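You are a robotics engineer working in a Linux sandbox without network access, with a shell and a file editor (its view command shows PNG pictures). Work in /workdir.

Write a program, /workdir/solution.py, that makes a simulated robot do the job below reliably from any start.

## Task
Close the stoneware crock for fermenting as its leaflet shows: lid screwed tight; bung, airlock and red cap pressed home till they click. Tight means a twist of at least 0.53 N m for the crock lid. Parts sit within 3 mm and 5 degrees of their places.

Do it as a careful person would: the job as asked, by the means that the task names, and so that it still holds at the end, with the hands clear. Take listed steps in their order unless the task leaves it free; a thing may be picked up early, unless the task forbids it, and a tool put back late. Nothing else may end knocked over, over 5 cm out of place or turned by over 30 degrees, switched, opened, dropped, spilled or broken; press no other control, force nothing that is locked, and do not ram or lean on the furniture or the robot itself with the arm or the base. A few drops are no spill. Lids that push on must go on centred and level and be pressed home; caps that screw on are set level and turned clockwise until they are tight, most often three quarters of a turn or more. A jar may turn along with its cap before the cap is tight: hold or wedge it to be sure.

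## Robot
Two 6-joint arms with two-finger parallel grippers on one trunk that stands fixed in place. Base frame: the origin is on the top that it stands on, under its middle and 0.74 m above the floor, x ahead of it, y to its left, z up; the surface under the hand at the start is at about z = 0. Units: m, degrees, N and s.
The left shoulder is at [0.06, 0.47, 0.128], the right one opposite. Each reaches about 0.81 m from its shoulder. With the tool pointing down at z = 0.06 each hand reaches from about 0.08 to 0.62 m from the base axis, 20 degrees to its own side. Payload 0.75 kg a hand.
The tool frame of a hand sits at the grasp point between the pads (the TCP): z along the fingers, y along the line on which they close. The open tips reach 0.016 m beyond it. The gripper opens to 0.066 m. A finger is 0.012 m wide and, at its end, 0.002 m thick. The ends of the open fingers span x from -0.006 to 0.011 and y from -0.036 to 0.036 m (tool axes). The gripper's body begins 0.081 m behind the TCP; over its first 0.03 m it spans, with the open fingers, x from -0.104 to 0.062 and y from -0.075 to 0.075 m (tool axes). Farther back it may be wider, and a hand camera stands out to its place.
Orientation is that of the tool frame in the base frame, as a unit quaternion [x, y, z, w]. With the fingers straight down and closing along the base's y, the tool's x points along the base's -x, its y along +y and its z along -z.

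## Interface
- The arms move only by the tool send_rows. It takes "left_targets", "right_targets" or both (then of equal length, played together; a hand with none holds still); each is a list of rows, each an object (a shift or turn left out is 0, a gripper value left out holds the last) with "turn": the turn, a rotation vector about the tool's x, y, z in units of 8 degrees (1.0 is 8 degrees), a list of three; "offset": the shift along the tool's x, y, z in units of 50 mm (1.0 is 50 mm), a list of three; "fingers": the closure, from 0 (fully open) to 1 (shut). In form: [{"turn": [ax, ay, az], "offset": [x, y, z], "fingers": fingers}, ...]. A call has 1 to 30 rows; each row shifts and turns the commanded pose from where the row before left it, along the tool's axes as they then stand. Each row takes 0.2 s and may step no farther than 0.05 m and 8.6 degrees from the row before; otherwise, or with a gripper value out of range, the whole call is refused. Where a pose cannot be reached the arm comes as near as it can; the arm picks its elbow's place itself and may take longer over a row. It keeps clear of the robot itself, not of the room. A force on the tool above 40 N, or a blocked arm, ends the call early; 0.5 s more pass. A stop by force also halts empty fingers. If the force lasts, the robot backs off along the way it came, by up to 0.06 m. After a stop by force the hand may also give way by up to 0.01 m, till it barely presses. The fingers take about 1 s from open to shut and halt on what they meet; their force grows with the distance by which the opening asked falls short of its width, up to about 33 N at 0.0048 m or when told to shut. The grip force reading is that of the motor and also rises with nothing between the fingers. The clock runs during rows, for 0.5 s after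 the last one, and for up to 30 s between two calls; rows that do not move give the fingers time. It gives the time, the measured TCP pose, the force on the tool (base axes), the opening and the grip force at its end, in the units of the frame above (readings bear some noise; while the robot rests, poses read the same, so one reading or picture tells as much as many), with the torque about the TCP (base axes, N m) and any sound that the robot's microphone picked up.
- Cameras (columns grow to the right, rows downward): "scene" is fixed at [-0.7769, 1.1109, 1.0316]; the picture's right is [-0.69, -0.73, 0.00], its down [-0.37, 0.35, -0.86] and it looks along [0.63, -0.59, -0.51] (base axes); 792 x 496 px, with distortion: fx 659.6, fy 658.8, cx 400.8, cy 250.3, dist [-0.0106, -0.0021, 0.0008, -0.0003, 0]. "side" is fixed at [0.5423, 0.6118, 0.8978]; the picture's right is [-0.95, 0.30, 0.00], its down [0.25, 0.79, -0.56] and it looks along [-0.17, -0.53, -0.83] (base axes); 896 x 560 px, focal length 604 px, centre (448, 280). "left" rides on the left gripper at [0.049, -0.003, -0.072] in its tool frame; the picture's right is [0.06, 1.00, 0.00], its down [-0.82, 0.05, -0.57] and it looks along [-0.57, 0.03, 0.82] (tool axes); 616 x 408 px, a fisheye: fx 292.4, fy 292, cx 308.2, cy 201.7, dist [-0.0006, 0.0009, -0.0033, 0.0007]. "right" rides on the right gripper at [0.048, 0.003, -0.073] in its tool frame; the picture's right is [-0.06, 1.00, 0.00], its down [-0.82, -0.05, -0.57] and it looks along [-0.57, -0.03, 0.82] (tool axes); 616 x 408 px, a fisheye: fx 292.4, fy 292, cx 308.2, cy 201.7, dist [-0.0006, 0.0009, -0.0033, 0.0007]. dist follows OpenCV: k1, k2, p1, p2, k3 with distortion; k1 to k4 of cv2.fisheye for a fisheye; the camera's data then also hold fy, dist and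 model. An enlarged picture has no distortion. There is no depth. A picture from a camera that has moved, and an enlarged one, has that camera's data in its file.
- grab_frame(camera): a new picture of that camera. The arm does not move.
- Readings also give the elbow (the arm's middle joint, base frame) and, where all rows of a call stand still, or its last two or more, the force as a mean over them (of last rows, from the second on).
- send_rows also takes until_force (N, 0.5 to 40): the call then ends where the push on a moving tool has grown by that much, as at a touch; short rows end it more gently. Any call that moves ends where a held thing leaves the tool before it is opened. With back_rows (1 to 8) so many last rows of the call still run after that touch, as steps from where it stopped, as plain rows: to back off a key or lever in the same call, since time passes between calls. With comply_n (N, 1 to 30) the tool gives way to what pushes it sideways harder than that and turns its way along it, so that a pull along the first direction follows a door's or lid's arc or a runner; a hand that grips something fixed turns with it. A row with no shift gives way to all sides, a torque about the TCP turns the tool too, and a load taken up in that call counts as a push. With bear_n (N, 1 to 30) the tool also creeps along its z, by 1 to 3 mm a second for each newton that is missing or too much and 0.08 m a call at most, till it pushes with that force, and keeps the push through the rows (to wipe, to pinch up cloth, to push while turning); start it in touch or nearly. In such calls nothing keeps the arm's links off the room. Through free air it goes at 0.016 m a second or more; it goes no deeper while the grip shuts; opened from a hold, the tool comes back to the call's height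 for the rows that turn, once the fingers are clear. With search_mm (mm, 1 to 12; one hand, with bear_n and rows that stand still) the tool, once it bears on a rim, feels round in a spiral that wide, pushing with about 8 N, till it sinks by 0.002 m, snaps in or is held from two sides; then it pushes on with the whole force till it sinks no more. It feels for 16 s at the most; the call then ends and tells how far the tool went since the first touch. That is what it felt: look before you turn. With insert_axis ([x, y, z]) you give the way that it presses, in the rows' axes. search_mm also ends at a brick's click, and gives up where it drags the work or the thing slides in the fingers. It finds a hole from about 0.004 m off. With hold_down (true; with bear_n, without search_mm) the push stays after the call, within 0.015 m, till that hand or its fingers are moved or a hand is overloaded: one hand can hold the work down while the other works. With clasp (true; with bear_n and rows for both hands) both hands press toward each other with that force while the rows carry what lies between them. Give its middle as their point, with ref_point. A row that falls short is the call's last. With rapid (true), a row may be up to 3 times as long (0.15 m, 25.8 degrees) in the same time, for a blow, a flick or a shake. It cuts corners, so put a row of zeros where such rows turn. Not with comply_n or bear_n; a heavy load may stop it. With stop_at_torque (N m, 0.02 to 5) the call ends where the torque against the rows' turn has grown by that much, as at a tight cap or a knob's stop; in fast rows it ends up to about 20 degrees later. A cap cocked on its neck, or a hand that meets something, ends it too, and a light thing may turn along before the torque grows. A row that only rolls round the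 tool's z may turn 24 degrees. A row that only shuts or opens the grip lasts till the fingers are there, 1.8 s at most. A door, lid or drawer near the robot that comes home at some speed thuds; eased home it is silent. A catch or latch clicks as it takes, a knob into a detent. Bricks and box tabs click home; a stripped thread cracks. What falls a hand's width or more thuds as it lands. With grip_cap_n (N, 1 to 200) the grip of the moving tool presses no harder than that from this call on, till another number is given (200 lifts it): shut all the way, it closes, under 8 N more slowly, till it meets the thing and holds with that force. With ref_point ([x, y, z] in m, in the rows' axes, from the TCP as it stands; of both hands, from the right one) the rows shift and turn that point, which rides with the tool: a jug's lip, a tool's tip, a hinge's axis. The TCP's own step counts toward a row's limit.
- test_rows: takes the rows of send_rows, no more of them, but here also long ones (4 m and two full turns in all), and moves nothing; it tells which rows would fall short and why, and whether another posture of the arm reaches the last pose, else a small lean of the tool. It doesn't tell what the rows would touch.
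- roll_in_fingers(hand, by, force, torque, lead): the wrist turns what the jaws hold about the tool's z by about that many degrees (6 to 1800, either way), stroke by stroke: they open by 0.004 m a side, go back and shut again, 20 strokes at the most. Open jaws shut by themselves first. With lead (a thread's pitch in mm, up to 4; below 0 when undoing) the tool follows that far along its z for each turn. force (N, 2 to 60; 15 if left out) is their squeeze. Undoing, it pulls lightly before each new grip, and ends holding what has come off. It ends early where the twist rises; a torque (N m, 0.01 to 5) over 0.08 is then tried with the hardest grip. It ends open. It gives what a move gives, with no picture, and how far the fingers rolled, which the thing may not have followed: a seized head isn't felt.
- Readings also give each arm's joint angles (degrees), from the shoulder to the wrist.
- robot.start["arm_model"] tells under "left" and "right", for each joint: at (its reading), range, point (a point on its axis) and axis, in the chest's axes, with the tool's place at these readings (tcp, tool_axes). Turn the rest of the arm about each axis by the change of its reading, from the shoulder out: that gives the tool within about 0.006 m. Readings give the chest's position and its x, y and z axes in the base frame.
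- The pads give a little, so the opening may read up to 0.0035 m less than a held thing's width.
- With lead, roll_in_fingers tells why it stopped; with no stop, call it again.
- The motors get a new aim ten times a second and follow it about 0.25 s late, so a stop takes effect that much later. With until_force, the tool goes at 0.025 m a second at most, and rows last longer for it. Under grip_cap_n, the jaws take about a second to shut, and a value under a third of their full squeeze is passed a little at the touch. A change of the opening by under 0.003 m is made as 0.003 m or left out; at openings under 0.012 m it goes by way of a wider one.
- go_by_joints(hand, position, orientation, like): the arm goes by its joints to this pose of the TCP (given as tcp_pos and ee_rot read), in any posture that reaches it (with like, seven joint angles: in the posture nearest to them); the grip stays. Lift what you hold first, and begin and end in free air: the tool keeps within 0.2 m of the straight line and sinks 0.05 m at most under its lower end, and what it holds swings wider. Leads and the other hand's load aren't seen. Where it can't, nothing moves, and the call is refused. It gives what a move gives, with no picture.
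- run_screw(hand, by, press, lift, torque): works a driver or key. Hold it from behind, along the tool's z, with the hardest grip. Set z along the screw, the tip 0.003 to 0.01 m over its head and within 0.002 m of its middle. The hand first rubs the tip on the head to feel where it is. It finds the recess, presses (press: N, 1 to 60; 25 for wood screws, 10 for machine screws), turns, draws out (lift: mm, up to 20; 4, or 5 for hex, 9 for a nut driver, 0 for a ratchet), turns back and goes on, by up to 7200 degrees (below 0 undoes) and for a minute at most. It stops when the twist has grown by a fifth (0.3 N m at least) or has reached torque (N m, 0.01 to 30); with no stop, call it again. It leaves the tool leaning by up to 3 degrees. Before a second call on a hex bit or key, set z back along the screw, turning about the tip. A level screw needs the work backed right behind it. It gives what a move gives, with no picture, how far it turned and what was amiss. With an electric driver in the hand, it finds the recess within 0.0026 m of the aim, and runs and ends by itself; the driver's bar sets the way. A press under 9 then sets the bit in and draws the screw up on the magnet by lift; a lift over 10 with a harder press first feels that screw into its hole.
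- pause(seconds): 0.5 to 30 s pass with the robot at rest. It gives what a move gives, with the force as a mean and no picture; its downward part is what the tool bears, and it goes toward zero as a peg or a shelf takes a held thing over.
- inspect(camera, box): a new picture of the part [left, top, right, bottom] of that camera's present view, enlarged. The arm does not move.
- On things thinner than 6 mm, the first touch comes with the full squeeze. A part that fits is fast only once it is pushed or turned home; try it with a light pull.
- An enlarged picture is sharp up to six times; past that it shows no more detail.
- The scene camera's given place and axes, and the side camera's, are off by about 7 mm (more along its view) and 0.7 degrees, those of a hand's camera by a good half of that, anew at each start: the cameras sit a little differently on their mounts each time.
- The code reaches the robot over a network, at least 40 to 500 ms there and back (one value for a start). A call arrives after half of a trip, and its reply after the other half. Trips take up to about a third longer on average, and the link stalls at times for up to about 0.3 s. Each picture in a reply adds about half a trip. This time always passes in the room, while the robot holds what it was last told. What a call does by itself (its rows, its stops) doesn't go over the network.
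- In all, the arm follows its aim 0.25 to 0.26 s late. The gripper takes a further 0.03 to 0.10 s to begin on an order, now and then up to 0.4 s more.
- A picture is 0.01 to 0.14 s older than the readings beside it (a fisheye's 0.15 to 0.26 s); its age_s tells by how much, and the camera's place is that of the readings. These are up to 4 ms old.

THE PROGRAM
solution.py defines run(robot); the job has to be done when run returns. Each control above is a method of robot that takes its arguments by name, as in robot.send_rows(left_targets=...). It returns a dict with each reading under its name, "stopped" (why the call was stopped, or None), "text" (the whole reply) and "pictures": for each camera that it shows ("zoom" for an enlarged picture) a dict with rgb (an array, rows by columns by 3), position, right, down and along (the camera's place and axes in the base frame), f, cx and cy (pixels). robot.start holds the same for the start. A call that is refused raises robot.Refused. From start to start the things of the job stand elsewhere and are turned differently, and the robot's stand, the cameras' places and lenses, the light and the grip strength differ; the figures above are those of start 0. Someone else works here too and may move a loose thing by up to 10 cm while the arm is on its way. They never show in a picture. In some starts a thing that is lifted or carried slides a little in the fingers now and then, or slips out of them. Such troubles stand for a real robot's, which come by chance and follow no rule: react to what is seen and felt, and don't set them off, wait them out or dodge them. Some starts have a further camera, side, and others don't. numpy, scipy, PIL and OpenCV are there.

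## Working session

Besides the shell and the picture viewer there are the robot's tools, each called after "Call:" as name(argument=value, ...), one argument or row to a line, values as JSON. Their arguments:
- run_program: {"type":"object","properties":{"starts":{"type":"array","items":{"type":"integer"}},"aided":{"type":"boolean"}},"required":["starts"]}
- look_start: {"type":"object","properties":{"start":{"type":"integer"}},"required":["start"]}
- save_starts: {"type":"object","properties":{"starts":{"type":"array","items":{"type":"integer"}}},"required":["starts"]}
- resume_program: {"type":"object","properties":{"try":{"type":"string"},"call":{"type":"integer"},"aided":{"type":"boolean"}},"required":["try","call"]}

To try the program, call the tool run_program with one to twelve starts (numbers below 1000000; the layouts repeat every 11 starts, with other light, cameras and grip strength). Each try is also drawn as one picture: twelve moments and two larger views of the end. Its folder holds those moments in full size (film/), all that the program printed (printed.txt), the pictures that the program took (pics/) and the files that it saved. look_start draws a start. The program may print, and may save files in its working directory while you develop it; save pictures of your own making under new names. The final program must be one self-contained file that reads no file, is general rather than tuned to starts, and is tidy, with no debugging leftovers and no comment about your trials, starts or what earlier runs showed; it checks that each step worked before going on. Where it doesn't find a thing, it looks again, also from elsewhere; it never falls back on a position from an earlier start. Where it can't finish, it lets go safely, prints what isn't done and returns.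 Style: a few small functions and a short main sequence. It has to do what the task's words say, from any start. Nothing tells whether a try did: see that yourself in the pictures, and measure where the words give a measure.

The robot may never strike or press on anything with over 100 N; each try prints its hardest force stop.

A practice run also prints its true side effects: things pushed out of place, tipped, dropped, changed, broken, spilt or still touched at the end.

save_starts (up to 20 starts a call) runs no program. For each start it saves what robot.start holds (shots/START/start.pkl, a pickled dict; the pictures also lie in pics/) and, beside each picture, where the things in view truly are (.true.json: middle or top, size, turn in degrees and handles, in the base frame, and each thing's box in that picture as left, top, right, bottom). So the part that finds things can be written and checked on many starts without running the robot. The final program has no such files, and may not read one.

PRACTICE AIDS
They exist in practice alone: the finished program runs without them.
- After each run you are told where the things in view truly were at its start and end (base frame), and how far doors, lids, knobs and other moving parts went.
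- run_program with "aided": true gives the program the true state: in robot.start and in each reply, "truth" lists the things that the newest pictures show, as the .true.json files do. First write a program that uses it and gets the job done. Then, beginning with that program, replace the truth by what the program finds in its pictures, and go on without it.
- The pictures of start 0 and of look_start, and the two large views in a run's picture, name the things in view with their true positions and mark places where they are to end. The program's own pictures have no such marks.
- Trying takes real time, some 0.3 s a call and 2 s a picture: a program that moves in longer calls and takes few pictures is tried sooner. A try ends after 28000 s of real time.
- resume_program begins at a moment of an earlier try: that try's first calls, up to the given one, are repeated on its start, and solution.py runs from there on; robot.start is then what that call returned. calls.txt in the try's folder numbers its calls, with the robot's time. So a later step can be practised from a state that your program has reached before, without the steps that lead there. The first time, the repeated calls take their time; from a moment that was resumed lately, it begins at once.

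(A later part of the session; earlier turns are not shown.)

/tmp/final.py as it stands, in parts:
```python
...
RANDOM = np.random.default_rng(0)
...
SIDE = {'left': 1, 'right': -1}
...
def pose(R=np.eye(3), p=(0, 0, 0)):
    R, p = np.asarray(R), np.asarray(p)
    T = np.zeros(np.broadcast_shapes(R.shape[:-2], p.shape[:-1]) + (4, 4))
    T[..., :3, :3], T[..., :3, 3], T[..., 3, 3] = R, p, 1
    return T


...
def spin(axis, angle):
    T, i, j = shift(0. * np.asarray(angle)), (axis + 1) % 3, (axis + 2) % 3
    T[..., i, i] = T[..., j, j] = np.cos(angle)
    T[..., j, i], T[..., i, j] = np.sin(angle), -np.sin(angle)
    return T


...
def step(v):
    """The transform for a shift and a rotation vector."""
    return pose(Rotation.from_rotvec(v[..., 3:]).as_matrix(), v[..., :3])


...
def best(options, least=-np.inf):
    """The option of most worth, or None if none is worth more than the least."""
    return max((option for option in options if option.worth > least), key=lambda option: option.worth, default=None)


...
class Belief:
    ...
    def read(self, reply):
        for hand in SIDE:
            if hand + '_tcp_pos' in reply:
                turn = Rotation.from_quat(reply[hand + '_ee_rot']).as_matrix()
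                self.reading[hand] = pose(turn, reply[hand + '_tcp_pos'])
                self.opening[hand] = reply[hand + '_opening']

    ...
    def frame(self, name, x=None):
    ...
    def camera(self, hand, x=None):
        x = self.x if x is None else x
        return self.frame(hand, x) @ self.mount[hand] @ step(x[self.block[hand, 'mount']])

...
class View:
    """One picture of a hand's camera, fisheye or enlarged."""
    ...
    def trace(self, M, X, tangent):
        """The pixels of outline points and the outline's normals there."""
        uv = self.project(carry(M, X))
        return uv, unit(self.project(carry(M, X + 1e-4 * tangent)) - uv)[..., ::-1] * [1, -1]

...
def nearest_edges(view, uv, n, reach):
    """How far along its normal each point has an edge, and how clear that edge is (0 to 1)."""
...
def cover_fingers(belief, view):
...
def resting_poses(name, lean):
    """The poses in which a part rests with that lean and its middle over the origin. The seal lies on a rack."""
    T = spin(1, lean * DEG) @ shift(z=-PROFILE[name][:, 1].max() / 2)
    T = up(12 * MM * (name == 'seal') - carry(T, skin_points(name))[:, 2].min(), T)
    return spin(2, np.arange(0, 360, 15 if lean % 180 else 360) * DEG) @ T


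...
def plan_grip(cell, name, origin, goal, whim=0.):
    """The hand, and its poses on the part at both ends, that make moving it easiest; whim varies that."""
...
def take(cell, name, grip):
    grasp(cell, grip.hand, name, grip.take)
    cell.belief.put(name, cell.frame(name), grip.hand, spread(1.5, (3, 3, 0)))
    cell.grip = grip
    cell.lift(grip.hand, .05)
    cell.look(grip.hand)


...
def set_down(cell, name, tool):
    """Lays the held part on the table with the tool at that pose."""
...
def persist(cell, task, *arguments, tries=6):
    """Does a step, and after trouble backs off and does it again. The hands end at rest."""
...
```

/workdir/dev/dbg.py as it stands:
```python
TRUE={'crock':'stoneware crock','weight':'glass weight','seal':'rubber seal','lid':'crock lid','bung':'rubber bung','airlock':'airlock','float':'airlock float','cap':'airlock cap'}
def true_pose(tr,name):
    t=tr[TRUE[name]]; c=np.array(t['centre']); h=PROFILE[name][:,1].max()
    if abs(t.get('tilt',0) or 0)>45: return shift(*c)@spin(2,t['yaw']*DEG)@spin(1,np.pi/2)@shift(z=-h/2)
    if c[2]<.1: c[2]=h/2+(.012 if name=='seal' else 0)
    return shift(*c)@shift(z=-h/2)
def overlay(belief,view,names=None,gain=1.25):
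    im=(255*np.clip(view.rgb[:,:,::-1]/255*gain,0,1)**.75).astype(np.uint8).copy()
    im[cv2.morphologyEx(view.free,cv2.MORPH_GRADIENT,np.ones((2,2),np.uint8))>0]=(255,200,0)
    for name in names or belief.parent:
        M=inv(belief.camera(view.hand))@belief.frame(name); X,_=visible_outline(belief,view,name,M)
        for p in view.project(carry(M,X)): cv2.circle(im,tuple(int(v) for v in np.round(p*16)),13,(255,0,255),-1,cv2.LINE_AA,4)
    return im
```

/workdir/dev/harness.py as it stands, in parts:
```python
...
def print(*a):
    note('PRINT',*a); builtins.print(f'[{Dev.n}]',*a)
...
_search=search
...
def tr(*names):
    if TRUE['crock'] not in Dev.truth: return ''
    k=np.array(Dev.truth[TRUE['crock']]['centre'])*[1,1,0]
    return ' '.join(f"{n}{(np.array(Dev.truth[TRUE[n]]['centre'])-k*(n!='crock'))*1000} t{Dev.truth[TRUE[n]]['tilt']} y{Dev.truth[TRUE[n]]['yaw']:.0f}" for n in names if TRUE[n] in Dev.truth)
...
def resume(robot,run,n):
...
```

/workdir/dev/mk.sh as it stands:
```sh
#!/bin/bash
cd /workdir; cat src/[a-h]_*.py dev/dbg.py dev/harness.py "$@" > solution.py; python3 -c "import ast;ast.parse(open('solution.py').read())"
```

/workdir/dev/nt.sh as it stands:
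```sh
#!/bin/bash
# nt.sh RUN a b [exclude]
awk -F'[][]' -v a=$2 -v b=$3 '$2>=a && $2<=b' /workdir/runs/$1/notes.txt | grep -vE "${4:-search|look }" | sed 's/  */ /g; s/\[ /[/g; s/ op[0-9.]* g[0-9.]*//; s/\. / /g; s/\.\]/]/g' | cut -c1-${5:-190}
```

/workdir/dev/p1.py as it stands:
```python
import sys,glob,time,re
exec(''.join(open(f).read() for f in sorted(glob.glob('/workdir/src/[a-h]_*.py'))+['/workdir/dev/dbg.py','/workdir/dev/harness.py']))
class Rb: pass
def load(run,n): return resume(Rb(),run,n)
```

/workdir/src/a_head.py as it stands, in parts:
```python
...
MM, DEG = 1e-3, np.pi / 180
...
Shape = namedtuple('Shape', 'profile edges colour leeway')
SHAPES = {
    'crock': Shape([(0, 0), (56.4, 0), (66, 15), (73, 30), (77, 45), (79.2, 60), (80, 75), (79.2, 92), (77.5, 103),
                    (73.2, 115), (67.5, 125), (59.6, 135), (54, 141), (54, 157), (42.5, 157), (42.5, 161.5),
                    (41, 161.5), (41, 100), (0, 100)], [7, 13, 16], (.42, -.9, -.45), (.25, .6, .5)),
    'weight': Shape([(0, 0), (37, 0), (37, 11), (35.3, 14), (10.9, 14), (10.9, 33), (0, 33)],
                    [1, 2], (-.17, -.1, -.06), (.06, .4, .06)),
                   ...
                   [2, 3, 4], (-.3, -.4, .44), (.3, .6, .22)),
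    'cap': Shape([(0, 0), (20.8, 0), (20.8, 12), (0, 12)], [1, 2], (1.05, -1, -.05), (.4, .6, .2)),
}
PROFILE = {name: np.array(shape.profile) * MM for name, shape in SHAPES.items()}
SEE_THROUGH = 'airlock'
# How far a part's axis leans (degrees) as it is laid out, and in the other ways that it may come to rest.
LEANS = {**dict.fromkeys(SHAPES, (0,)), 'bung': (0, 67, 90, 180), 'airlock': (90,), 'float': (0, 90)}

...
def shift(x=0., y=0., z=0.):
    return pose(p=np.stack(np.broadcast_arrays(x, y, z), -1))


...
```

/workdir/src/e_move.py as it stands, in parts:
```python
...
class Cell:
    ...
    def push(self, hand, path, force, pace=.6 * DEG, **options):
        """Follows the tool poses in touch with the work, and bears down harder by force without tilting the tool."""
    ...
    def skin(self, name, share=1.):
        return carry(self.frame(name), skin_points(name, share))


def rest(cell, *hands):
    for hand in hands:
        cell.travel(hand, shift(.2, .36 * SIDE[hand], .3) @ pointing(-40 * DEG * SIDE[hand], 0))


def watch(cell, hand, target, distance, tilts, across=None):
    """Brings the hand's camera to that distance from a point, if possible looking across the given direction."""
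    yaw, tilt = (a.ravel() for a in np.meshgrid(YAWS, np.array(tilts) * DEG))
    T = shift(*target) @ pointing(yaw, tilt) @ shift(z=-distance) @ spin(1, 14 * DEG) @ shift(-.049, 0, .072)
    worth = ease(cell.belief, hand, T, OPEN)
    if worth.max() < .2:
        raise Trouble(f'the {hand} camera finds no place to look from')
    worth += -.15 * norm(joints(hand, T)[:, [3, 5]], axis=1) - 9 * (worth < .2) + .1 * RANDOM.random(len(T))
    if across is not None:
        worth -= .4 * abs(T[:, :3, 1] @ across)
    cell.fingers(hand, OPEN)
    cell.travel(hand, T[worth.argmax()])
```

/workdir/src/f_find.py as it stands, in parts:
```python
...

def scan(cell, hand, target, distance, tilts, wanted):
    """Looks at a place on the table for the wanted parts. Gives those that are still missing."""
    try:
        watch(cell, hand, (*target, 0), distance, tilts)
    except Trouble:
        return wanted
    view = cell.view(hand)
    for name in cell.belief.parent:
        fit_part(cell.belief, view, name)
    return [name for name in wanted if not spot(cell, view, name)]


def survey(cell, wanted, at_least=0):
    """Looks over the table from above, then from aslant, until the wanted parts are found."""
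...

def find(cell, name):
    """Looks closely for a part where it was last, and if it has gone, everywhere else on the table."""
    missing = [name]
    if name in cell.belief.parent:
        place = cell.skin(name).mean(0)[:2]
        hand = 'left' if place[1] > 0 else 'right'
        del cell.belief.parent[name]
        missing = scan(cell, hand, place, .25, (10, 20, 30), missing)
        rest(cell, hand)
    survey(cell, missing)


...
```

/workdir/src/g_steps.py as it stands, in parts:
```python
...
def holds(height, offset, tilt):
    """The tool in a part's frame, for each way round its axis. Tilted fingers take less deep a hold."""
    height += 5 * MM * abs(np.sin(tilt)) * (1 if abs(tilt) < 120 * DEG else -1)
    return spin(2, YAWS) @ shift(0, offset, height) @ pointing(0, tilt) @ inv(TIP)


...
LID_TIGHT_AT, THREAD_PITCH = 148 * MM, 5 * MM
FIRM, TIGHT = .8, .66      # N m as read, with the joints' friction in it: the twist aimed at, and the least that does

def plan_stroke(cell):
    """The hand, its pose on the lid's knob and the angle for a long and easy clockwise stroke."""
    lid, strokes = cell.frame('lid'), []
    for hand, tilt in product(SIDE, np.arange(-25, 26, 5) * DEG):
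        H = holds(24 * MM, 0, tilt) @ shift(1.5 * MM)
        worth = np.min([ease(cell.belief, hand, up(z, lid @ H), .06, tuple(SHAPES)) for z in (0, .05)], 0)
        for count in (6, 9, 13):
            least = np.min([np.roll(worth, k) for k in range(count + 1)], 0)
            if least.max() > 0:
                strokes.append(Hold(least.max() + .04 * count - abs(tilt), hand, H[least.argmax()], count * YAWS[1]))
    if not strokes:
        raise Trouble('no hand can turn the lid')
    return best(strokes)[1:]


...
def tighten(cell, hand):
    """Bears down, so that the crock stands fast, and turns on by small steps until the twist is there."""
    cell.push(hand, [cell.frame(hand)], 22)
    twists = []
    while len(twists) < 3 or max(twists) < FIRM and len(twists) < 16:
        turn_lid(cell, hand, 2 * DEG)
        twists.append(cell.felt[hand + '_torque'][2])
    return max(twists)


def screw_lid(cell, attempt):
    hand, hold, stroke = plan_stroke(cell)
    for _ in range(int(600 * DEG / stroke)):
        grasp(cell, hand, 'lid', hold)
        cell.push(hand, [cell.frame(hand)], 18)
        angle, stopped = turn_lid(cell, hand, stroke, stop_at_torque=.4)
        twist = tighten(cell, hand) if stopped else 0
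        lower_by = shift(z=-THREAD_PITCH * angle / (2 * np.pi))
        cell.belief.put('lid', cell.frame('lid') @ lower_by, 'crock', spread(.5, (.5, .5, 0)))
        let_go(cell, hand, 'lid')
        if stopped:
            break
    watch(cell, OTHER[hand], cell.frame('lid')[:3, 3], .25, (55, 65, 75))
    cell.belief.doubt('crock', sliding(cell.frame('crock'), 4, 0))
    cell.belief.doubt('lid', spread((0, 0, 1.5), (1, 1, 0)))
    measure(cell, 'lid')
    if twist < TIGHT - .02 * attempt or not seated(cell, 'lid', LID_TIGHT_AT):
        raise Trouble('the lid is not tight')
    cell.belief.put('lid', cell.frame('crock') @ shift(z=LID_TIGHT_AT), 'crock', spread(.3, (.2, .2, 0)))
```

View /workdir/pics/m.png

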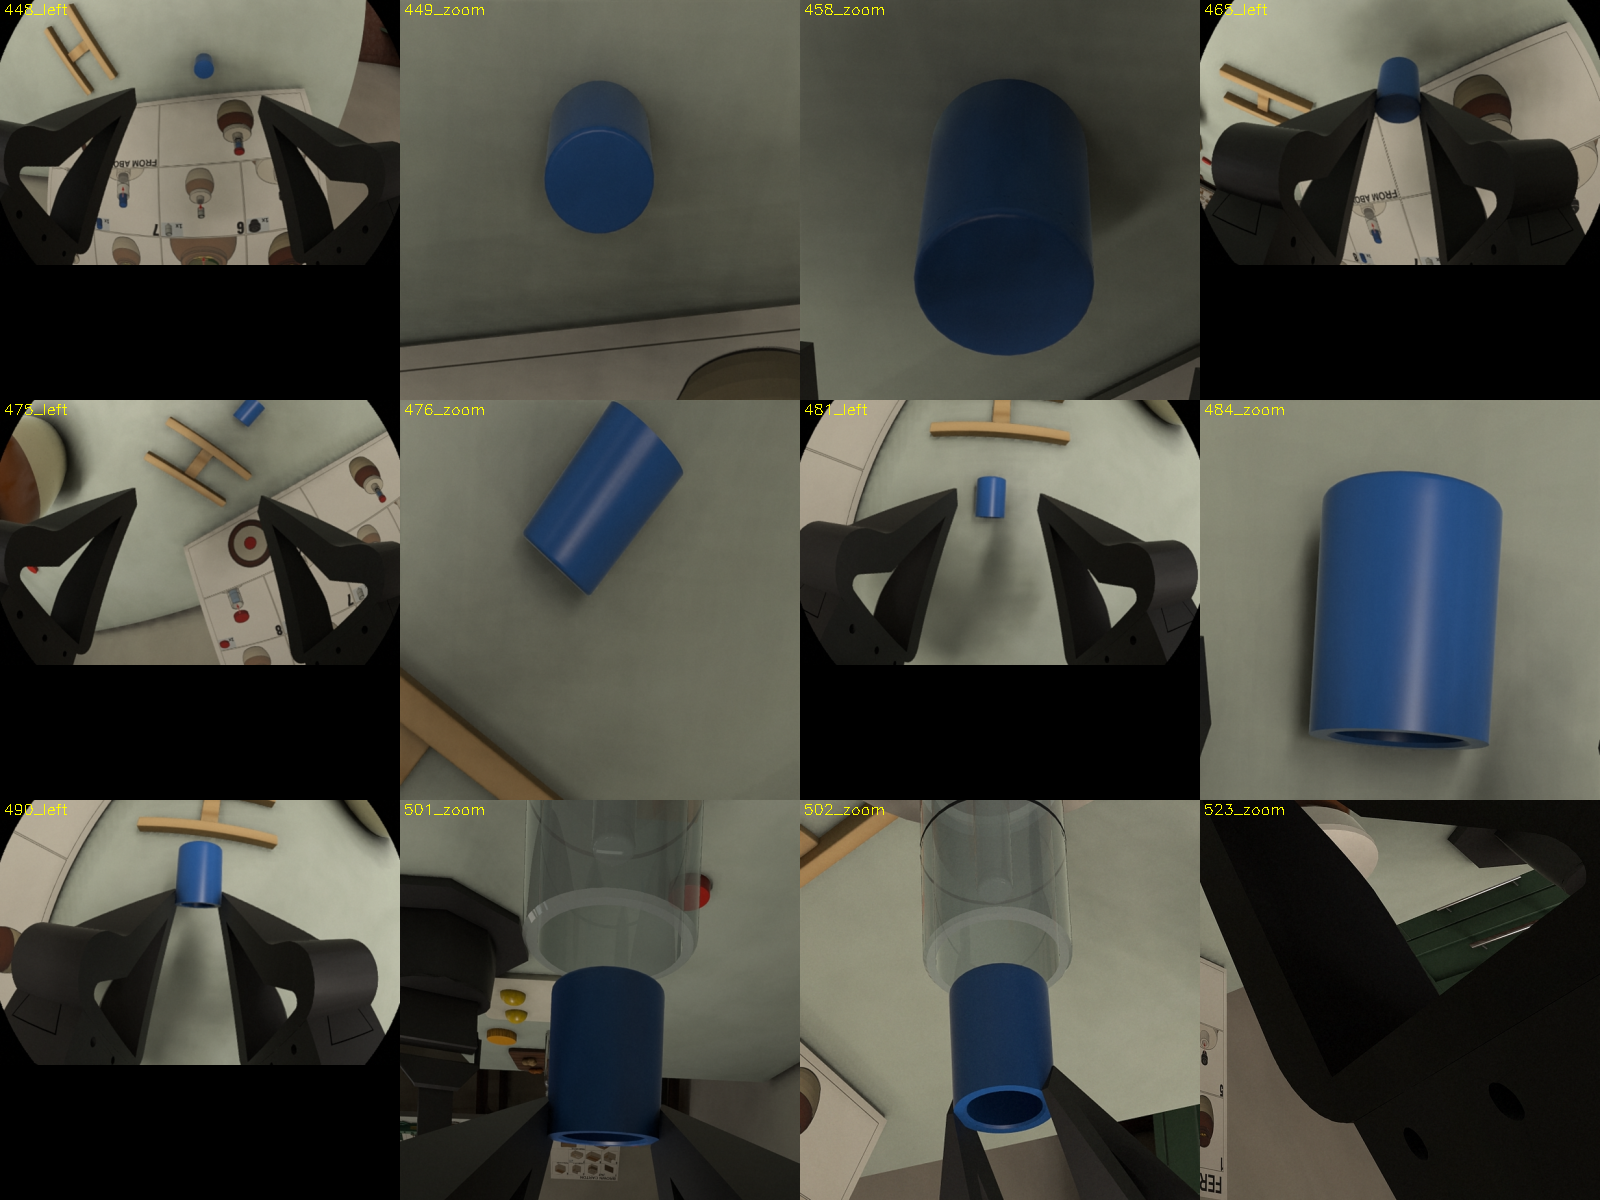

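```bash
cd /workdir; cp -r src src_v2; python3 - <<'E'
import re
def sub(f,a,b):
    s=open(f).read(); assert s.count(a)==1,(f,a,s.count(a)); open(f,'w').write(s.replace(a,b))
sub('src/f_find.py','''def scan(cell, hand, target, distance, tilts, wanted):
    """Looks at a place on the table for the wanted parts. Gives those that are still missing."""
    try:
        watch(cell, hand, (*target, 0), distance, tilts)''','''def scan(cell, hand, target, distance, tilts, wanted, along=None):
    """Looks at a place on the table for the wanted parts. Gives those that are still missing."""
    try:
        watch(cell, hand, (*target, 0), distance, tilts, along)''')
sub('src/f_find.py','''def find(cell, name):
    """Looks closely for a part where it was last, and if it has gone, everywhere else on the table."""
    missing = [name]
    if name in cell.belief.parent:
        place = cell.skin(name).mean(0)[:2]
        hand = 'left' if place[1] > 0 else 'right'
        del cell.belief.parent[name]
        missing = scan(cell, hand, place, .25, (10, 20, 30), missing)
        rest(cell, hand)
    survey(cell, missing)
''','''def find(cell, name, tilts=(10, 20, 30), along=None):
    """Looks closely for a part where it was last, and if it has gone, everywhere else on the table."""
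    missing = [name]
    if name in cell.belief.parent:
        place = cell.skin(name).mean(0)[:2]
        hand = 'left' if place[1] > 0 else 'right'
        del cell.belief.parent[name]
        missing = scan(cell, hand, place, .25, tilts, missing, along)
        rest(cell, hand)
    survey(cell, missing)
    if name in CUPS and along is None and abs(cell.frame(name)[2, 2]) < .5:
        find(cell, name, (35, 45, 55), 2 * cell.frame(name)[:3, 2])
''')
sub('src/a_head.py',"""SEE_THROUGH = 'airlock'
""","""SEE_THROUGH = 'airlock'
CUPS = ('float', 'cap')     # lying on their side, they show their open end only to a look along them
""")
sub('src/a_head.py',"""LEANS = {**dict.fromkeys(SHAPES, (0,)), 'bung': (0, 67, 90, 180), 'airlock': (90,), 'float': (0, 90)}""",
"""LEANS = {**dict.fromkeys(SHAPES, (0,)), **dict.fromkeys(CUPS, (0, 90, 180)), 'bung': (0, 67, 90, 180), 'airlock': (90,)}""")
sub('src/a_head.py',"""    'cap': Shape([(0, 0), (20.8, 0), (20.8, 12), (0, 12)], [1, 2], (1.05, -1, -.05), (.4, .6, .2)),""",
"""    'cap': Shape([(0, 9), (17.6, 9), (17.6, 0), (20.8, 0), (20.8, 12), (0, 12)],
                 [2, 3, 4], (1.05, -1, -.05), (.4, .6, .2)),""")
s=open('src/e_move.py').read()
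s=s.replace('def watch(cell, hand, target, distance, tilts, across=None):','def watch(cell, hand, target, distance, tilts, along=None):').replace('if possible looking across the given direction','if possible looking along the given direction').replace('''    if across is not None:
        worth -= .4 * abs(T[:, :3, 1] @ across)''','''    if along is not None:
        worth -= .4 * abs(T[:, :3, 1] @ along)''')
open('src/e_move.py','w').write(s)
sub('src/g_steps.py','FIRM, TIGHT = .8, .66 ','FIRM, TIGHT = .85, .74')
sub('src/g_steps.py',"H = holds(24 * MM, 0, tilt) @ shift(1.5 * MM)","H = holds(21.5 * MM, 0, tilt) @ shift(1.5 * MM)")
sub('src/g_steps.py',"cell.push(hand, [cell.frame(hand)], 22)","cell.push(hand, [cell.frame(hand)], 18)")
sub('src/g_steps.py',"cell.push(hand, [cell.frame(hand)], 18)\n        angle","cell.push(hand, [cell.frame(hand)], 16)\n        angle")
sub('src/g_steps.py',"len(twists) < 16","len(twists) < 10")
E
grep -n "FIRM, TIGHT" src/g_steps.py; ls dev/e*.py; cat dev/e19.py dev/e20.py
```

```text
300:FIRM, TIGHT = .85, .74     # N m as read, with the joints' friction in it: the twist aimed at, and the least that does
dev/e1.py
dev/e10.py
dev/e11.py
dev/e12.py
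dev/e13.py
dev/e14.py
dev/e15.py
dev/e16.py
dev/e17.py
dev/e18.py
dev/e19.py
dev/e2.py
dev/e20.py
dev/e21.py
dev/e22.py
dev/e3.py
dev/e4.py
dev/e5.py
dev/e6.py
dev/e7.py
dev/e8.py
dev/e9.py
dev/exp.py
RUN,CALL='029_start37',349
def main(robot):
    cell=resume(robot,RUN,CALL); cell.handled|={'airlock'}; cell.belief.put('airlock',shift(.23,-.18,.017),None,spread(50,0)); back_off(cell)
    for task in ((put_on,'airlock'),(press_home,'airlock'),(put_on,'float'),(put_on,'cap'),(press_home,'cap')):
        persist(cell,*task)
RUN,CALL='034_start46',391
def main(robot):
    cell=resume(robot,RUN,CALL); name='float'; h=cell.belief.parent[name]; job=JOBS[name]
    grip=Grip(0,h,None,inv(seat(cell,name))@shift(z=-.053)@cell.frame(h),None,None)
    for rep in range(5):
      for var,(al,n,last) in enumerate(((spread((.7,.7,1.5),(1,1,3)),4,4),(spread((.7,.7,2.5),(.7,.7,6)),3,9),(spread((.8,.8,3),(.8,.8,10)),2,9))):
        n0=Dev.n
        for height in np.linspace(job.entry + 3 * MM, job.led, 2 + int((job.entry - job.led) / (6 * MM))):
            cell.settle(h,aim(cell,name,grip,height),al,n if height>job.led+1e-6 else last)
        F=inv(seat(cell,name))@cell.frame(name); builtins.print(var,Dev.n-n0,F[:3,3]*1000,F[:2,2]/DEG,tr('float'))
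        cell.settle(h,aim(cell,name,grip,.042),FINE,1); cell.settle(h,aim(cell,name,grip,.053),FINE,2); cell.glide(h,aim(cell,name,grip,.075)); cell.settle(h,aim(cell,name,grip,.053))
```

```bash
cd /workdir; cat > dev/e23.py <<'E'
RUN,CALL='037_start59',326
def lay(cell,name,lean):
    gs=[]
    for stop in RANDOM.permutation(cell.homes[name]@resting_poses(name,lean))[:12]:
        g=plan_grip(cell,name,cell.frame(name),stop)
        if g: gs.append(g._replace(stop=stop))
    g=best(gs); take(cell,name,g); set_down(cell,name,g.stop@g.give); rest(cell,*SIDE)
    print('laid',name,lean,tr(name))
def refind(cell,name,n):
    for _ in range(n):
        before=cell.frame(name)[:3,2]; find(cell,name); print('  axis',before,'->',cell.frame(name)[:3,2],tr(name))
def main(robot):
    cell=resume(robot,RUN,CALL); rest(cell,*SIDE)
    for name in ('float','cap'):
        find(cell,name); lay(cell,name,90); refind(cell,name,3); lay(cell,name,180); refind(cell,name,2)
        persist(cell,put_on,name)
    persist(cell,press_home,'cap')
E
dev/mk.sh dev/e23.py; dev/nt.sh 037_start59 315 335 xxx 150
```

```text
[315] look left zoom lid!:0.49 bung:0.68 airlock:0.73
[316] look right zoom lid:0.60 bung:0.92 airlock:0.69
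[316] align bel[-0.1 1.4 244.7] tilt[0.1 0.7] | true airlock[0 1 246] t0 y-29 F[-5.9 -5.3 0.1] M[3 6 3]
[317] lower bel[0.4 -0.1 236.5] tilt[0.3 0.2] | true airlock[1 -1 237] t0 y-28 F[-7.7 -5.3 0.3] M[-5 -5 -26]
[319] push 4 off[-0.3 0.5 -1.7 0.1 1.1 0.9] F[3 -0.2 11.6] M[4 19 36] c[252,-50,81]t0 b[0,0,191]t0 a[1,0,223]t1
[320] push 4 off[-0 0.4 -0.1 -0.3 0.4 -0.3] F[1.3 0.1 15.8] M[20 46 24] c[252,-50,81]t0 b[0,0,191]t0 a[1,0,223]t1
[321] heard: snap
[321] push 4 off[-0.1 -0 -1.1 -0.1 -0.1 -0.2] F[0.8 -1 20.4] M[17 49 36] c[252,-50,81]t0 b[0,0,191]t0 a[0,0,222]t0
[322] relax [-0.1 0.9 0.8 -2.3 -1.5 -0.7] F[-7.8 -5.5 6.4] M[-9 6 -17] c[252,-50,81]t0 b[0,0,191]t0 a[0,0,222]t0
[324] let_go airlock[0 0 222] t0 y-31 crock[252 -50 81] t0 y-180 F[0.4 0.3 -5.2] M[-5 -9 4]
[326] look left zoom lid:0.68 bung:0.67 airlock:0.74
[327] look right zoom float:0.92 lid:0.63 bung:0.51 airlock:0.60
[332] search float 0 left wide 0.88 share 0.95 at [139.7 239.3 10.8] axis [-0 -0 1] off [-0.3 -1.7 -4.2] axis.true 1.0
[333] search float 0 left zoom 0.78 share 0.86 at [139.5 241.4 16.9] axis [-0 0 1] off [-0.5 0.4 1.9] axis.true 1.0
[334] plan_grip ===== float left tilt 30 worth 0.56 
```

Call:
resume_program(
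  try="037_start59",
  call=326,
  aided=true,
)

```text
start 59: the program ran to its end; ended at 1267 s after 336 calls; force stops 0; side effects: none; picture: runs/039_start59/film.png
truly, at the start (base frame, m): stoneware crock middle [0.252, -0.05, 0.081], turned -180.0 degrees; glass weight middle [0.233, 0.141, 0.017], turned -95.0 degrees; rubber seal middle [0.396, 0.204, 0.015], turned -80.0 degrees; airlock float middle [0.14, 0.241, 0.015], turned 164.0 degrees; crock lid middle [0.437, -0.11, 0.022], turned -88.0 degrees; rubber bung middle [0.424, 0.08, 0.013], turned 82.0 degrees; airlock middle [0.236, -0.183, 0.017], turned 99.0 degrees; airlock cap middle [0.371, -0.387, 0.006], turned -104.0 degrees; airlock holder middle [0.3, -0.23, 0.013], turned -90.0 degrees; seal rest middle [0.396, 0.204, 0.006], turned -80.0 degrees; fermenting crock leaflet middle [0.629, 0.24, 0.133], turned -90.0 degrees
truly, at the end (base frame, m): stoneware crock middle [0.252, -0.05, 0.081], turned -180.0 degrees; glass weight middle [0.253, -0.051, 0.139], turned -124.0 degrees; rubber seal middle [0.253, -0.05, 0.161], turned -134.0 degrees; airlock float middle [0.253, -0.051, 0.228], turned 31.0 degrees; crock lid middle [0.252, -0.05, 0.17], turned -74.0 degrees; rubber bung middle [0.252, -0.05, 0.191], turned 42.0 degrees; airlock middle [0.252, -0.05, 0.222], turned -31.0 degrees; airlock cap middle [0.252, -0.05, 0.256], turned -111.0 degrees; airlock holder middle [0.3, -0.23, 0.013], turned -90.0 degrees; seal rest middle [0.393, 0.207, 0.006], turned -81.0 degrees; lemon quarter middle [0.221, -0.675, 0.019], turned -38.0 degrees; lemon quarter middle [0.124, -0.67, 0.019], turned -55.0 degrees
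truly, parts that move: light switch rocker turns from -7 (shut) to 7 (open) degrees: 7 at the start, 7 to 7 on the way, 7 at the end
[353] laid float 90 float[-107.  292.   11.] t89 y-90
[364]   axis [-1. -0.  0.] -> [-1. -0. -0.] float[-107.  292.   11.] t89 y-90
[374]   axis [-1. -0. -0.] -> [-1. -0. -0.] float[-107.  292.   11.] t89 y-90
[384]   axis [-1. -0. -0.] -> [-1. -0.  0.] float[-107.  292.   11.] t89 y-90
[404] laid float 180 float[-110.  293.   15.] t180 y-50
[410]   axis [ 0.  0. -1.] -> [ 0. -0. -1.] float[-110.  293.   15.] t180 y-50
[415]   axis [ 0. -0. -1.] -> [ 0. -0. -1.] float[-110.  293.   15.] t180 y-50
[439] Trouble: the float lay awkwardly and has to be taken anew.
[531] laid cap 90 cap[ 129. -314.    6.] t180 y-170
[537]   axis [-0.  1. -0.] -> [-0. -0.  1.] cap[ 129. -314.    6.] t180 y-170
[542]   axis [-0. -0.  1.] -> [ 0.  0. -1.] cap[ 129. -314.    6.] t180 y-170
[547]   axis [ 0.  0. -1.] -> [ 0.  0. -1.] cap[ 129. -314.    6.] t180 y-170
[566] laid cap 180 cap[ 121. -340.    6.] t180 y-180
[572]   axis [-0. -0. -1.] -> [-0.  0.  1.] cap[ 121. -340.    6.] t180 y-180
[577]   axis [-0.  0.  1.] -> [-0.  0.  1.] cap[ 121. -340.    6.] t180 y-180
[601] Trouble: the cap lay awkwardly and has to be taken anew.
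```

```bash
cd /workdir; dev/nt.sh 039_start59 505 680 'look' 175; ls runs/039_start59/pics | grep -v json | tr '\n' ' '
```

```text
[509] search cap 0 right wide 0.74 share 0.87 at [369.6 -385.7 1.4] axis [-0.1 -0 1 ] off [-1.4 1.3 -4.6] axis.true 1.0
[510] search cap 0 right zoom 0.82 share 0.92 at [369.8 -385.2 3.4] axis [-0 -0 1] off [-1.2 1.8 -2.6] axis.true 1.0
[511] plan_grip ===== cap right tilt -35 worth 0.33 STOP [371 -393 20.8] axis [0 1 0]
[521] grasp cap miss[0.5 -0.1 0.9 0 -0.3 -0.2] F[2.1 1.2 7 ] M[-15 9 -2]
[524] take bel[118.9 -334.6 52.5] tilt[0.5 -0.2] | true cap[119 -337 53] t1 y-104 F[0.3 -0.7 -4.9] M[7 -23 0]
[529] MOVED cap [0.373, -0.388, 0.024] -> [0.381, -0.364, 0.006] tilt 180
[530] let_go cap[129 -314 6] t180 y-170 crock[252 -50 81] t0 y-180 F[4.7 3.6 -3.7] M[24 -3 9]
[530] set_down cap[129 -314 6] t180 y-170
[531] PRINT laid cap 90 cap[129 -314 6] t180 y-170
[535] search cap 0 right wide 0.86 share 0.91 at [379.2 -362.1 1.4] axis [-0.1 -0 1 ] off [-1.8 1.9 -4.6] axis.true 0.1
[535] search cap 90 right wide 0.26 share 0.40 at [388.3 -376.3 22.3] axis [-0.1 1 0 ] off [7.3 -12.3 16.3] axis.true -0.1
[535] search cap 180 right wide 0.80 share 0.85 at [380 -361.7 -1 ] axis [-0 0 -1] off [-1 2.3 -7 ] axis.true 0.0
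[536] search cap 0 right zoom 0.76 share 0.92 at [378.2 -361.8 4.7] axis [-0 -0 1] off [-2.8 2.2 -1.3] axis.true 0.0
[536] search cap 90 right zoom 0.23 share 0.26 at [375.7 -365.7 16.1] axis [0.5 0.8 -0.3] off [-5.3 -1.7 10.1] axis.true -0.6
[536] search cap 180 right zoom 0.60 share 0.76 at [378.2 -361.8 4.7] axis [0 0 -1] off [-2.8 2.2 -1.3] axis.true -0.0
[537] PRINT axis [-0 1 -0] -> [-0 -0 1] cap[129 -314 6] t180 y-170
[540] search cap 0 right wide 0.87 share 0.90 at [380.6 -361.7 -2.8] axis [0 -0 1] off [-0.4 2.3 -8.8] axis.true -0.0
[540] search cap 90 right wide 0.27 share 0.39 at [371 -348.8 21.1] axis [0.9 -0.5 0 ] off [-10 15.2 15.1] axis.true -0.8
[540] search cap 180 right wide 0.81 share 0.83 at [380.6 -361.7 -3.2] axis [-0 0 -1] off [-0.4 2.3 -9.2] axis.true 0.0
[541] search cap 0 right zoom 0.75 share 0.91 at [378.5 -361.7 5.8] axis [-0 -0 1] off [-2.5 2.3 -0.2] axis.true 0.0
[541] search cap 90 right zoom 0.25 share 0.28 at [377.6 -363 9.1] axis [0.6 0.7 -0.4] off [-3.4 1 3.1] axis.true -0.7
[541] search cap 180 right zoom 0.65 share 0.79 at [378.5 -361.7 5.8] axis [0 0 -1] off [-2.5 2.3 -0.2] axis.true -0.0
[542] PRINT axis [-0 -0 1] -> [0 0 -1] cap[129 -314 6] t180 y-170
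[545] search cap 0 right wide 0.89 share 0.92 at [380.1 -362.3 -1.4] axis [0 -0 1] off [-0.9 1.7 -7.4] axis.true -0.0
[545] search cap 90 right wide 0.29 share 0.31 at [376.4 -365.7 21.6] axis [0.7 0.6 -0.3] off [-4.6 -1.7 15.6] axis.true -0.8
[545] search cap 180 right wide 0.79 share 0.82 at [380.2 -362.3 -2.4] axis [0 0 -1] off [-0.8 1.7 -8.4] axis.true -0.0
[546] search cap 0 right zoom 0.73 share 0.91 at [378.3 -362.1 5.8] axis [-0 -0 1] off [-2.7 1.9 -0.2] axis.true 0.0
[546] search cap 90 right zoom 0.23 share 0.25 at [375.9 -366 10.5] axis [0.5 0.8 -0.3] off [-5.1 -2 4.5] axis.true -0.6
[546] search cap 180 right zoom 0.64 share 0.79 at [378.3 -362.1 5.7] axis [0 0 -1] off [-2.7 1.9 -0.3] axis.true -0.0
[547] PRINT axis [0 0 -1] -> [0 0 -1] cap[129 -314 6] t180 y-170
[547] plan_grip ===== cap right tilt -135 worth -0.45 STOP [371 -387 12] axis [0 0 -1]
[557] grasp cap miss[-0.4 0 -0.1 -0.2 -0.2 0.9] F[0.1 0.9 4.6] M[-11 15 -10]
[560] take bel[129.1 -314.5 53.7] tilt[0.5 -0.8] | true cap[128 -315 54] t179 y-167 F[2.9 5 -2.3] M[-15 -1 -13]
[565] let_go cap[121 -340 6] t180 y-180 crock[252 -50 81] t0 y-180 F[6 4.3 -3.4] M[20 -6 7]
[565] set_down cap[121 -340 6] t180 y-180
[566] PRINT laid cap 180 cap[121 -340 6] t180 y-180
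[570] search cap 0 right wide 0.64 share 0.97 at [371.5 -388.4 2.7] axis [0.1 -0 1 ] off [-1.5 1.6 -3.3] axis.true -0.1
[570] search cap 90 right wide 0.27 share 0.42 at [362.4 -388.3 20.5] axis [1 -0.2 -0.1] off [-10.6 1.7 14.5] axis.true -1.0
[570] search cap 180 right wide 0.47 share 0.79 at [372.5 -388.2 0.3] axis [0 -0 -1] off [-0.5 1.8 -5.7] axis.true -0.0
[571] search cap 0 right zoom 0.54 share 0.77 at [370.8 -387.9 5.4] axis [-0 0 1] off [-2.2 2.1 -0.6] axis.true 0.0
[571] search cap 90 right zoom 0.25 share 0.36 at [366.7 -390.3 13.5] axis [-1 0 0.2] off [-6.3 -0.3 7.5] axis.true 1.0
[571] search cap 180 right zoom 0.41 share 0.59 at [370.9 -387.9 5.2] axis [0 -0 -1] off [-2.1 2.1 -0.8] axis.true -0.0
[572] PRINT axis [-0 -0 -1] -> [-0 0 1] cap[121 -340 6] t180 y-180
[575] search cap 0 right wide 0.94 share 0.98 at [372.1 -387.6 -3.1] axis [0 -0 1] off [-0.9 2.4 -9.1] axis.true -0.0
[575] search cap 90 right wide 0.32 share 0.35 at [367.8 -390.7 21.6] axis [0.9 -0.4 -0.2] off [-5.2 -0.7 15.6] axis.true -0.9
[575] search cap 180 right wide 0.83 share 0.87 at [372 -387.7 -3.8] axis [0 0 -1] off [-1 2.3 -9.8] axis.true -0.0
[576] search cap 0 right zoom 0.75 share 0.93 at [369.9 -387.6 5.9] axis [-0 0 1] off [-3.1 2.4 -0.1] axis.true 0.0
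[576] search cap 180 right zoom 0.65 share 0.81 at [369.9 -387.6 5.9] axis [0 -0 -1] off [-3.1 2.4 -0.1] axis.true -0.0
[577] PRINT axis [-0 0 1] -> [-0 0 1] cap[121 -340 6] t180 y-180
[580] search cap 0 right wide 0.87 share 0.90 at [372 -388.4 -1.2] axis [0 0 1] off [-1 1.6 -7.2] axis.true -0.0
[580] search cap 90 right wide 0.26 share 0.28 at [368.9 -390.9 22.5] axis [0.5 0.8 -0.3] off [-4.1 -0.9 16.5] axis.true -0.5
[580] search cap 180 right wide 0.81 share 0.84 at [372.1 -388.3 -1.8] axis [-0 0 -1] off [-0.9 1.7 -7.8] axis.true 0.0
[581] search cap 0 right zoom 0.75 share 0.93 at [370.4 -388.2 6 ] axis [-0 0 1] off [-2.6 1.8 0 ] axis.true 0.0
[581] search cap 180 right zoom 0.66 share 0.81 at [370.3 -388.2 6 ] axis [0 -0 -1] off [-2.7 1.8 -0 ] axis.true -0.0
[582] plan_grip ===== cap right tilt -135 worth -0.55 STOP [376.8 -385.4 20.8] axis [-1 -0.3 0 ]
[592] grasp cap miss[0.3 0.2 -0 0.2 -0.2 0.5] F[-2.2 -2.1 2.3] M[4 5 1]
[595] take bel[120.4 -338.9 54.8] tilt[-1.4 -1.8] | true cap[120 -340 55] t179 y-177 F[2.5 1.8 -3.7] M[23 5 8]
[600] MOVED cap [0.371, -0.388, 0.022] -> [0.372, -0.392, 0.021] tilt 90
[601] let_go cap[120 -342 21] t90 y-75 crock[252 -50 81] t0 y-180 F[1.1 0.7 -4.6] M[5 -21 1]
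[601] set_down cap[120 -342 21] t90 y-75
[601] PRINT Trouble: the cap lay awkwardly and has to be taken anew.
[608] search cap 90 right wide 0.71 share 0.90 at [371 -390.7 15.6] axis [-1 -0.3 -0 ] off [-1 1.3 -5.4] axis.true -0.0
[609] search cap 90 right zoom 0.55 share 0.81 at [369.8 -390.3 20.3] axis [-1 -0.3 -0 ] off [-2.2 1.7 -0.7] axis.true -0.0
[613] search cap 0 right wide 0.54 share 0.66 at [370.6 -390.4 15.2] axis [-0 -0 1] off [-1.4 1.6 -5.8] axis.true 0.0
[613] search cap 90 right wide 0.85 share 0.93 at [371.9 -390 16.4] axis [-1 -0.3 -0 ] off [-0.1 2 -4.6] axis.true -0.0
[613] search cap 180 right wide 0.38 share 0.42 at [379.3 -387.5 8.6] axis [-0.2 -0 -1 ] off [7.3 4.5 -12.4] axis.true -0.0
[614] search cap 0 right zoom 0.49 share 0.54 at [375 -388.6 16.1] axis [0.2 0 1 ] off [3 3.4 -4.9] axis.true 0.0
[614] search cap 90 right zoom 0.67 share 0.73 at [370 -390.2 20.3] axis [-1 -0.2 -0 ] off [-2 1.8 -0.7] axis.true -0.0
[614] search cap 180 right zoom 0.39 share 0.43 at [374.7 -388.7 16.4] axis [-0.2 -0 -1 ] off [2.7 3.3 -4.6] axis.true -0.0
[615] plan_grip ===== cap right tilt -80 worth 0.18 
[625] grasp cap miss[0.2 -0.5 0.6 -0.3 -0.1 0.1] F[-1 -0.4 2.7] M[1 -5 1]
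[628] take bel[119.5 -341 69.5] tilt[-55.5 -14.4] | true cap[119 -343 70] t90 y-75 F[2 -0.3 -6.3] M[9 -20 -4]
[639] align bel[0.1 -0.6 272.9] tilt[-0.1 -0.1] | true cap[0 -1 273] t0 y-111 F[0.7 -0.1 2.7] M[-9 3 19]
[641] lower bel[-0.1 0.1 263 ] tilt[-0.1 -0.3] | true cap[0 0 264] t1 y-111 F[1 0.3 3.1] M[-2 6 22]
[643] let_go cap[0 0 257] t0 y-111 crock[252 -50 81] t0 y-180 F[0.2 1.7 -3.9] M[-4 -14 -20]
[646] seated True bel[0.3 0.1 256.6] tilt[-0.1 -0.3] | true cap[0 0 257] t0 y-111
[658] push 4 off[0 -0 -0.4 0 -0 0 ] F[1.8 0.4 9.2] M[-2 15 -18] c[252,-50,81]t0 b[0,0,191]t0 a[0,0,222]t0 c[0,0,257]t0
[659] heard: snap
[659] push 4 off[0.2 -0.6 -1.2 -0.1 0.6 0.2] F[-0.5 1.2 13.5] M[-23 10 4] c[252,-50,81]t0 b[0,0,191]t0 a[0,0,222]t0 c[0,0,256]t0
[660] relax [-0.1 1.4 0.5 1.4 0.5 -0 ] F[-2.6 3.3 5.1] M[-17 -15 20] c[252,-50,81]t0 b[0,0,191]t0 a[0,0,222]t0 c[0,0,256]t0
370_zoom.png 375_left.png 376_zoom.png 382_left.png 385_zoom.png 391_left.png 403_left.png 404_zoom.png 408_left.png 409_zoom.png 414_left.png 415_zoom.png 419_left.png 420_zoom.png 424_left.png 425_zoom.png 430_left.png 431_zoom.png 436_left.png 439_zoom.png 446_left.png 457_left.png 458_zoom.png 463_left.png 464_zoom.png 468_left.png 469_zoom.png 475_left.png 478_zoom.png 484_left.png 499_left.png 500_zoom.png 504_left.png 505_zoom.png 509_left.png 512_left.png 513_zoom.png 519_left.png 522_zoom.png 528_left.png 532_left.png 533_right.png 537_zoom.png 538_zoom.png 557_zoom.png 558_zoom.png 563_right.png 564_zoom.png 569_right.png 572_zoom.png 578_right.png 590_right.png 591_zoom.png 595_right.png 596_zoom.png 600_right.png 601_zoom.png 607_right.png 610_zoom.png 616_right.png 626_right.png 627_zoom.png 631_right.png 632_zoom.png 636_right.png 637_zoom.png 643_right.png 646_zoom.png 652_right.png 666_right.png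 667_zoom.png 671_right.png 672_zoom.png 677_right.png 680_zoom.png 686_right.png 692_left.png 693_right.png 696_zoom.png 697_zoom.png 704_zoom.png 705_zoom.png 711_zoom.png 714_zoom.png 
```

```bash
cd /workdir/dev; R=../runs/039_start59; python3 mont.py 4 400 400 $R/pics/564_zoom.png $R/pics/591_zoom.png $R/pics/596_zoom.png $R/pics/610_zoom.png $R/pics/627_zoom.png $R/pics/637_zoom.png $R/pics/667_zoom.png $R/pics/672_zoom.png; cd ..; python3 - <<'E'
import cv2,numpy as np
im=cv2.imread('pics/m.png'); cv2.imwrite('pics/m.png',(255*(im/255)**.7).astype(np.uint8))
E
```

```text
(no output)
```

View /workdir/pics/m.png

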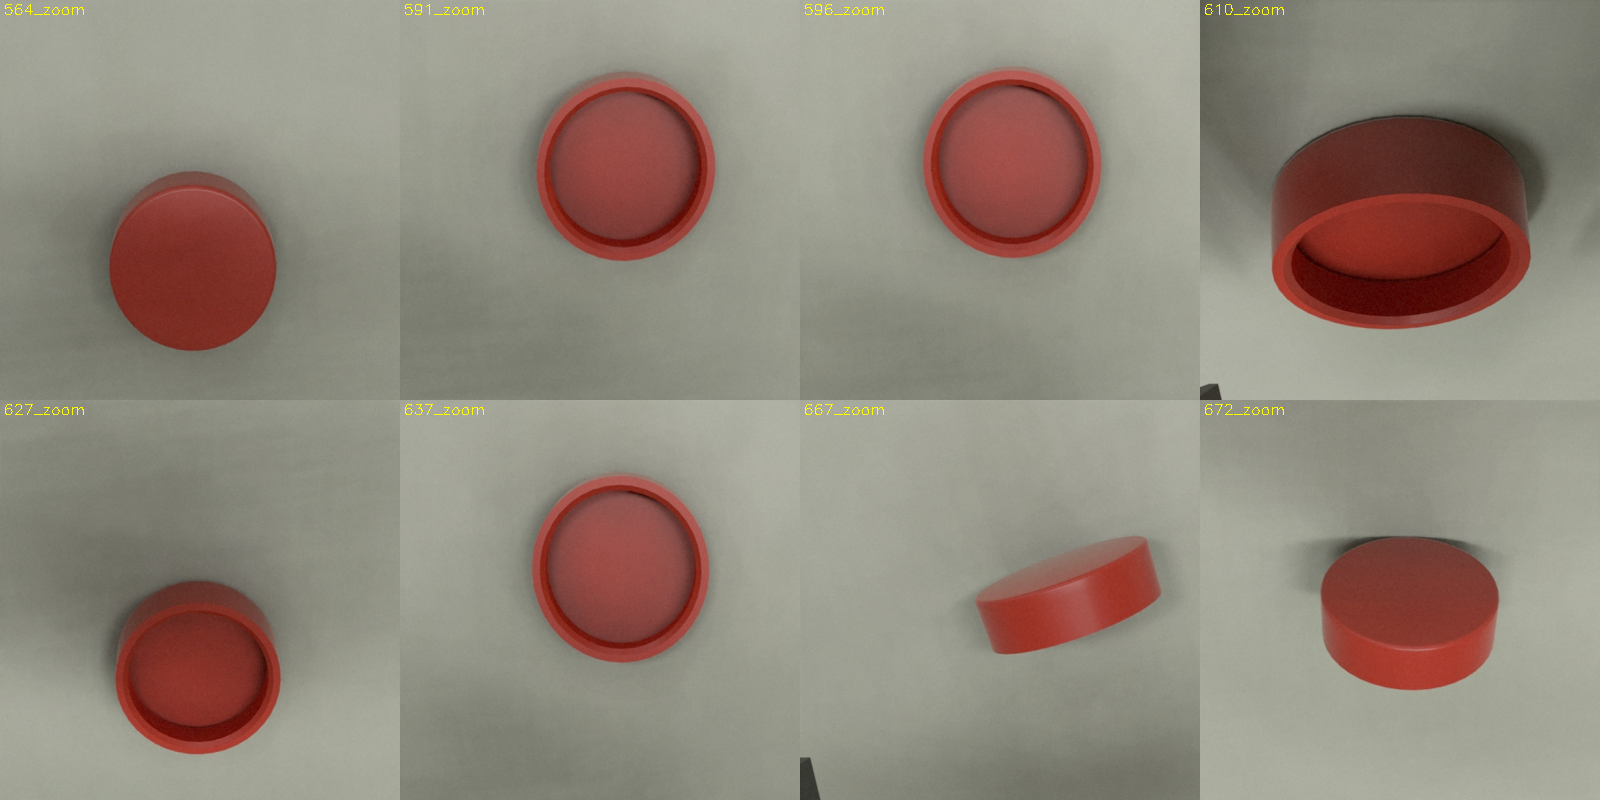

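```bash
cd /workdir; cat > /tmp/cp.py <<'E'
exec(open('/workdir/dev/p1.py').read())
run='039_start59'; log=pickle.load(open(f'/workdir/runs/{run}/log.pkl','rb'))
ns=[r['n'] for c,kw,r in log[327:] if c in('inspect','grab_frame')]; fs=sorted(glob.glob(f'/workdir/runs/{run}/pics/*.png'))
fs=fs[len(fs)-len(ns):]; M=dict(zip(ns,fs))
def getview(n):
    cell=load(run,n); c,kw,r=log[n]; p=dict(list(r['pictures'].values())[0]); p['rgb']=cv2.imread(M[n])[:,:,::-1]
    v=View(kw['camera'],p); cover_fingers(cell.belief,v); return cell,v
if __name__=='__main__':
  for n in (536,546,571,581):
    cell,v=getview(n); print(n,M[n][-12:]); b=cell.belief; b.parent.pop('cap',None)
    f=best(_search(b,v,'cap',0)); T=inv(b.camera(v.hand))@f.pose@step(f.fit.step)@shift(z=.012)@spin(1,np.pi)
    a=np.linspace(0,2*np.pi,90,endpoint=False); rows=[]
    for z in (0,1,1.5,2,2.5,3,7,8,9,10):
        row=[]
        for r in np.arange(16.6,19.7,.3):
            X=np.c_[r*np.cos(a),r*np.sin(a),z+0*a]*MM; t=np.c_[-np.sin(a),np.cos(a),0*a]
            uv,nn=v.trace(T,X,t); off,clear=nearest_edges(v,uv,nn,1.5); row.append(np.mean(clear*(abs(off)<1)))
        print(z,np.round(np.array(row)*100).astype(int))
E
python3 /tmp/cp.py; python3 -c "import numpy as np;print(np.arange(16.6,19.7,.3).round(1))"
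```

```text
[536] 536 591_zoom.png
[536] 0 [33 32 19 55 41 21 17  4 92  2 14]
[536] 1 [34 31 28 18 92  5 16 24 42 38  8]
[536] 1.5 [32 32 29 16 93  3 14 30 30 37 15]
[536] 2 [33 33 32 22 70 34  9 35 27 27 29]
[536] 2.5 [29 31 30 37 36 48  8 38 22 23 28]
[536] 3 [33 32 27 45 28 50 25 32 21 20 26]
[536] 7 [25 37 19 44 32 32 32 31 25 34 12]
[536] 8 [28 40 25 10 73 16 28 32 23 23 37]
[536] 9 [31 35 26 18 36 55 16 26 25 19 29]
[536] 10 [31 30 25 34 16 42 36 20 28 22 32]
[546] 546 601_zoom.png
[546] 0 [30 27 21 52 57  9 13  4 96  2 13]
[546] 1 [29 33 28 13 91  6 17  5 64 35  9]
[546] 1.5 [30 33 32 16 91  4 17 13 49 42 12]
[546] 2 [36 29 34 20 86 17 16 22 33 39 19]
[546] 2.5 [36 30 34 22 47 46 13 32 28 33 31]
[546] 3 [35 37 31 31 39 49 10 32 28 25 34]
[546] 7 [27 39 16 44 48 14 36 35 36 18 18]
[546] 8 [24 29 33 16 68  8 33 31 28 32 15]
[546] 9 [32 25 37 18 28 53 25 29 28 28 26]
[546] 10 [31 24 35 25 20 64 28 25 25 28 32]
[571] 571 627_zoom.png
[571] 0 [27 42 37 32 26 22 27 13 87 14 12]
[571] 1 [31 30 21 33 83 14 22 29 24 26 41]
[571] 1.5 [33 34 26 25 75 47 24 20 23 23 23]
[571] 2 [32 35 30 43 31 68 36 18 20 17 17]
[571] 2.5 [30 36 43 29 43 37 45 31 14 17 26]
[571] 3 [30 48 32 45 35 31 31 37 29 24 22]
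[571] 7 [40 41 27 46 31 27 31 30 26 28 30]
[571] 8 [24 23 38 43 44 34 20 29 28 29 28]
[571] 9 [32 21 21 23 37 47 33 34 26 30 27]
[571] 10 [23 25 28 20 24 26 35 42 25 31 25]
[581] 581 637_zoom.png
[581] 0 [31 30 24 55 57 10 13  2 94  3 10]
[581] 1 [29 28 30 14 94  6 18  5 59 35  9]
[581] 1.5 [34 28 32 19 94  3 19 15 41 39 11]
[581] 2 [42 26 30 23 89 17 19 21 32 33 23]
[581] 2.5 [42 26 31 28 46 46 16 31 28 28 31]
[581] 3 [41 28 25 37 38 49 13 33 28 22 33]
[581] 7 [27 33 13 47 43 20 39 32 41 17 18]
[581] 8 [33 22 35 12 71 12 42 32 27 34 13]
[581] 9 [36 19 37 17 36 52 29 27 29 27 26]
[581] 10 [29 29 28 24 22 63 35 25 27 25 25]
[16.6 16.9 17.2 17.5 17.8 18.1 18.4 18.7 19.  19.3 19.6]
```

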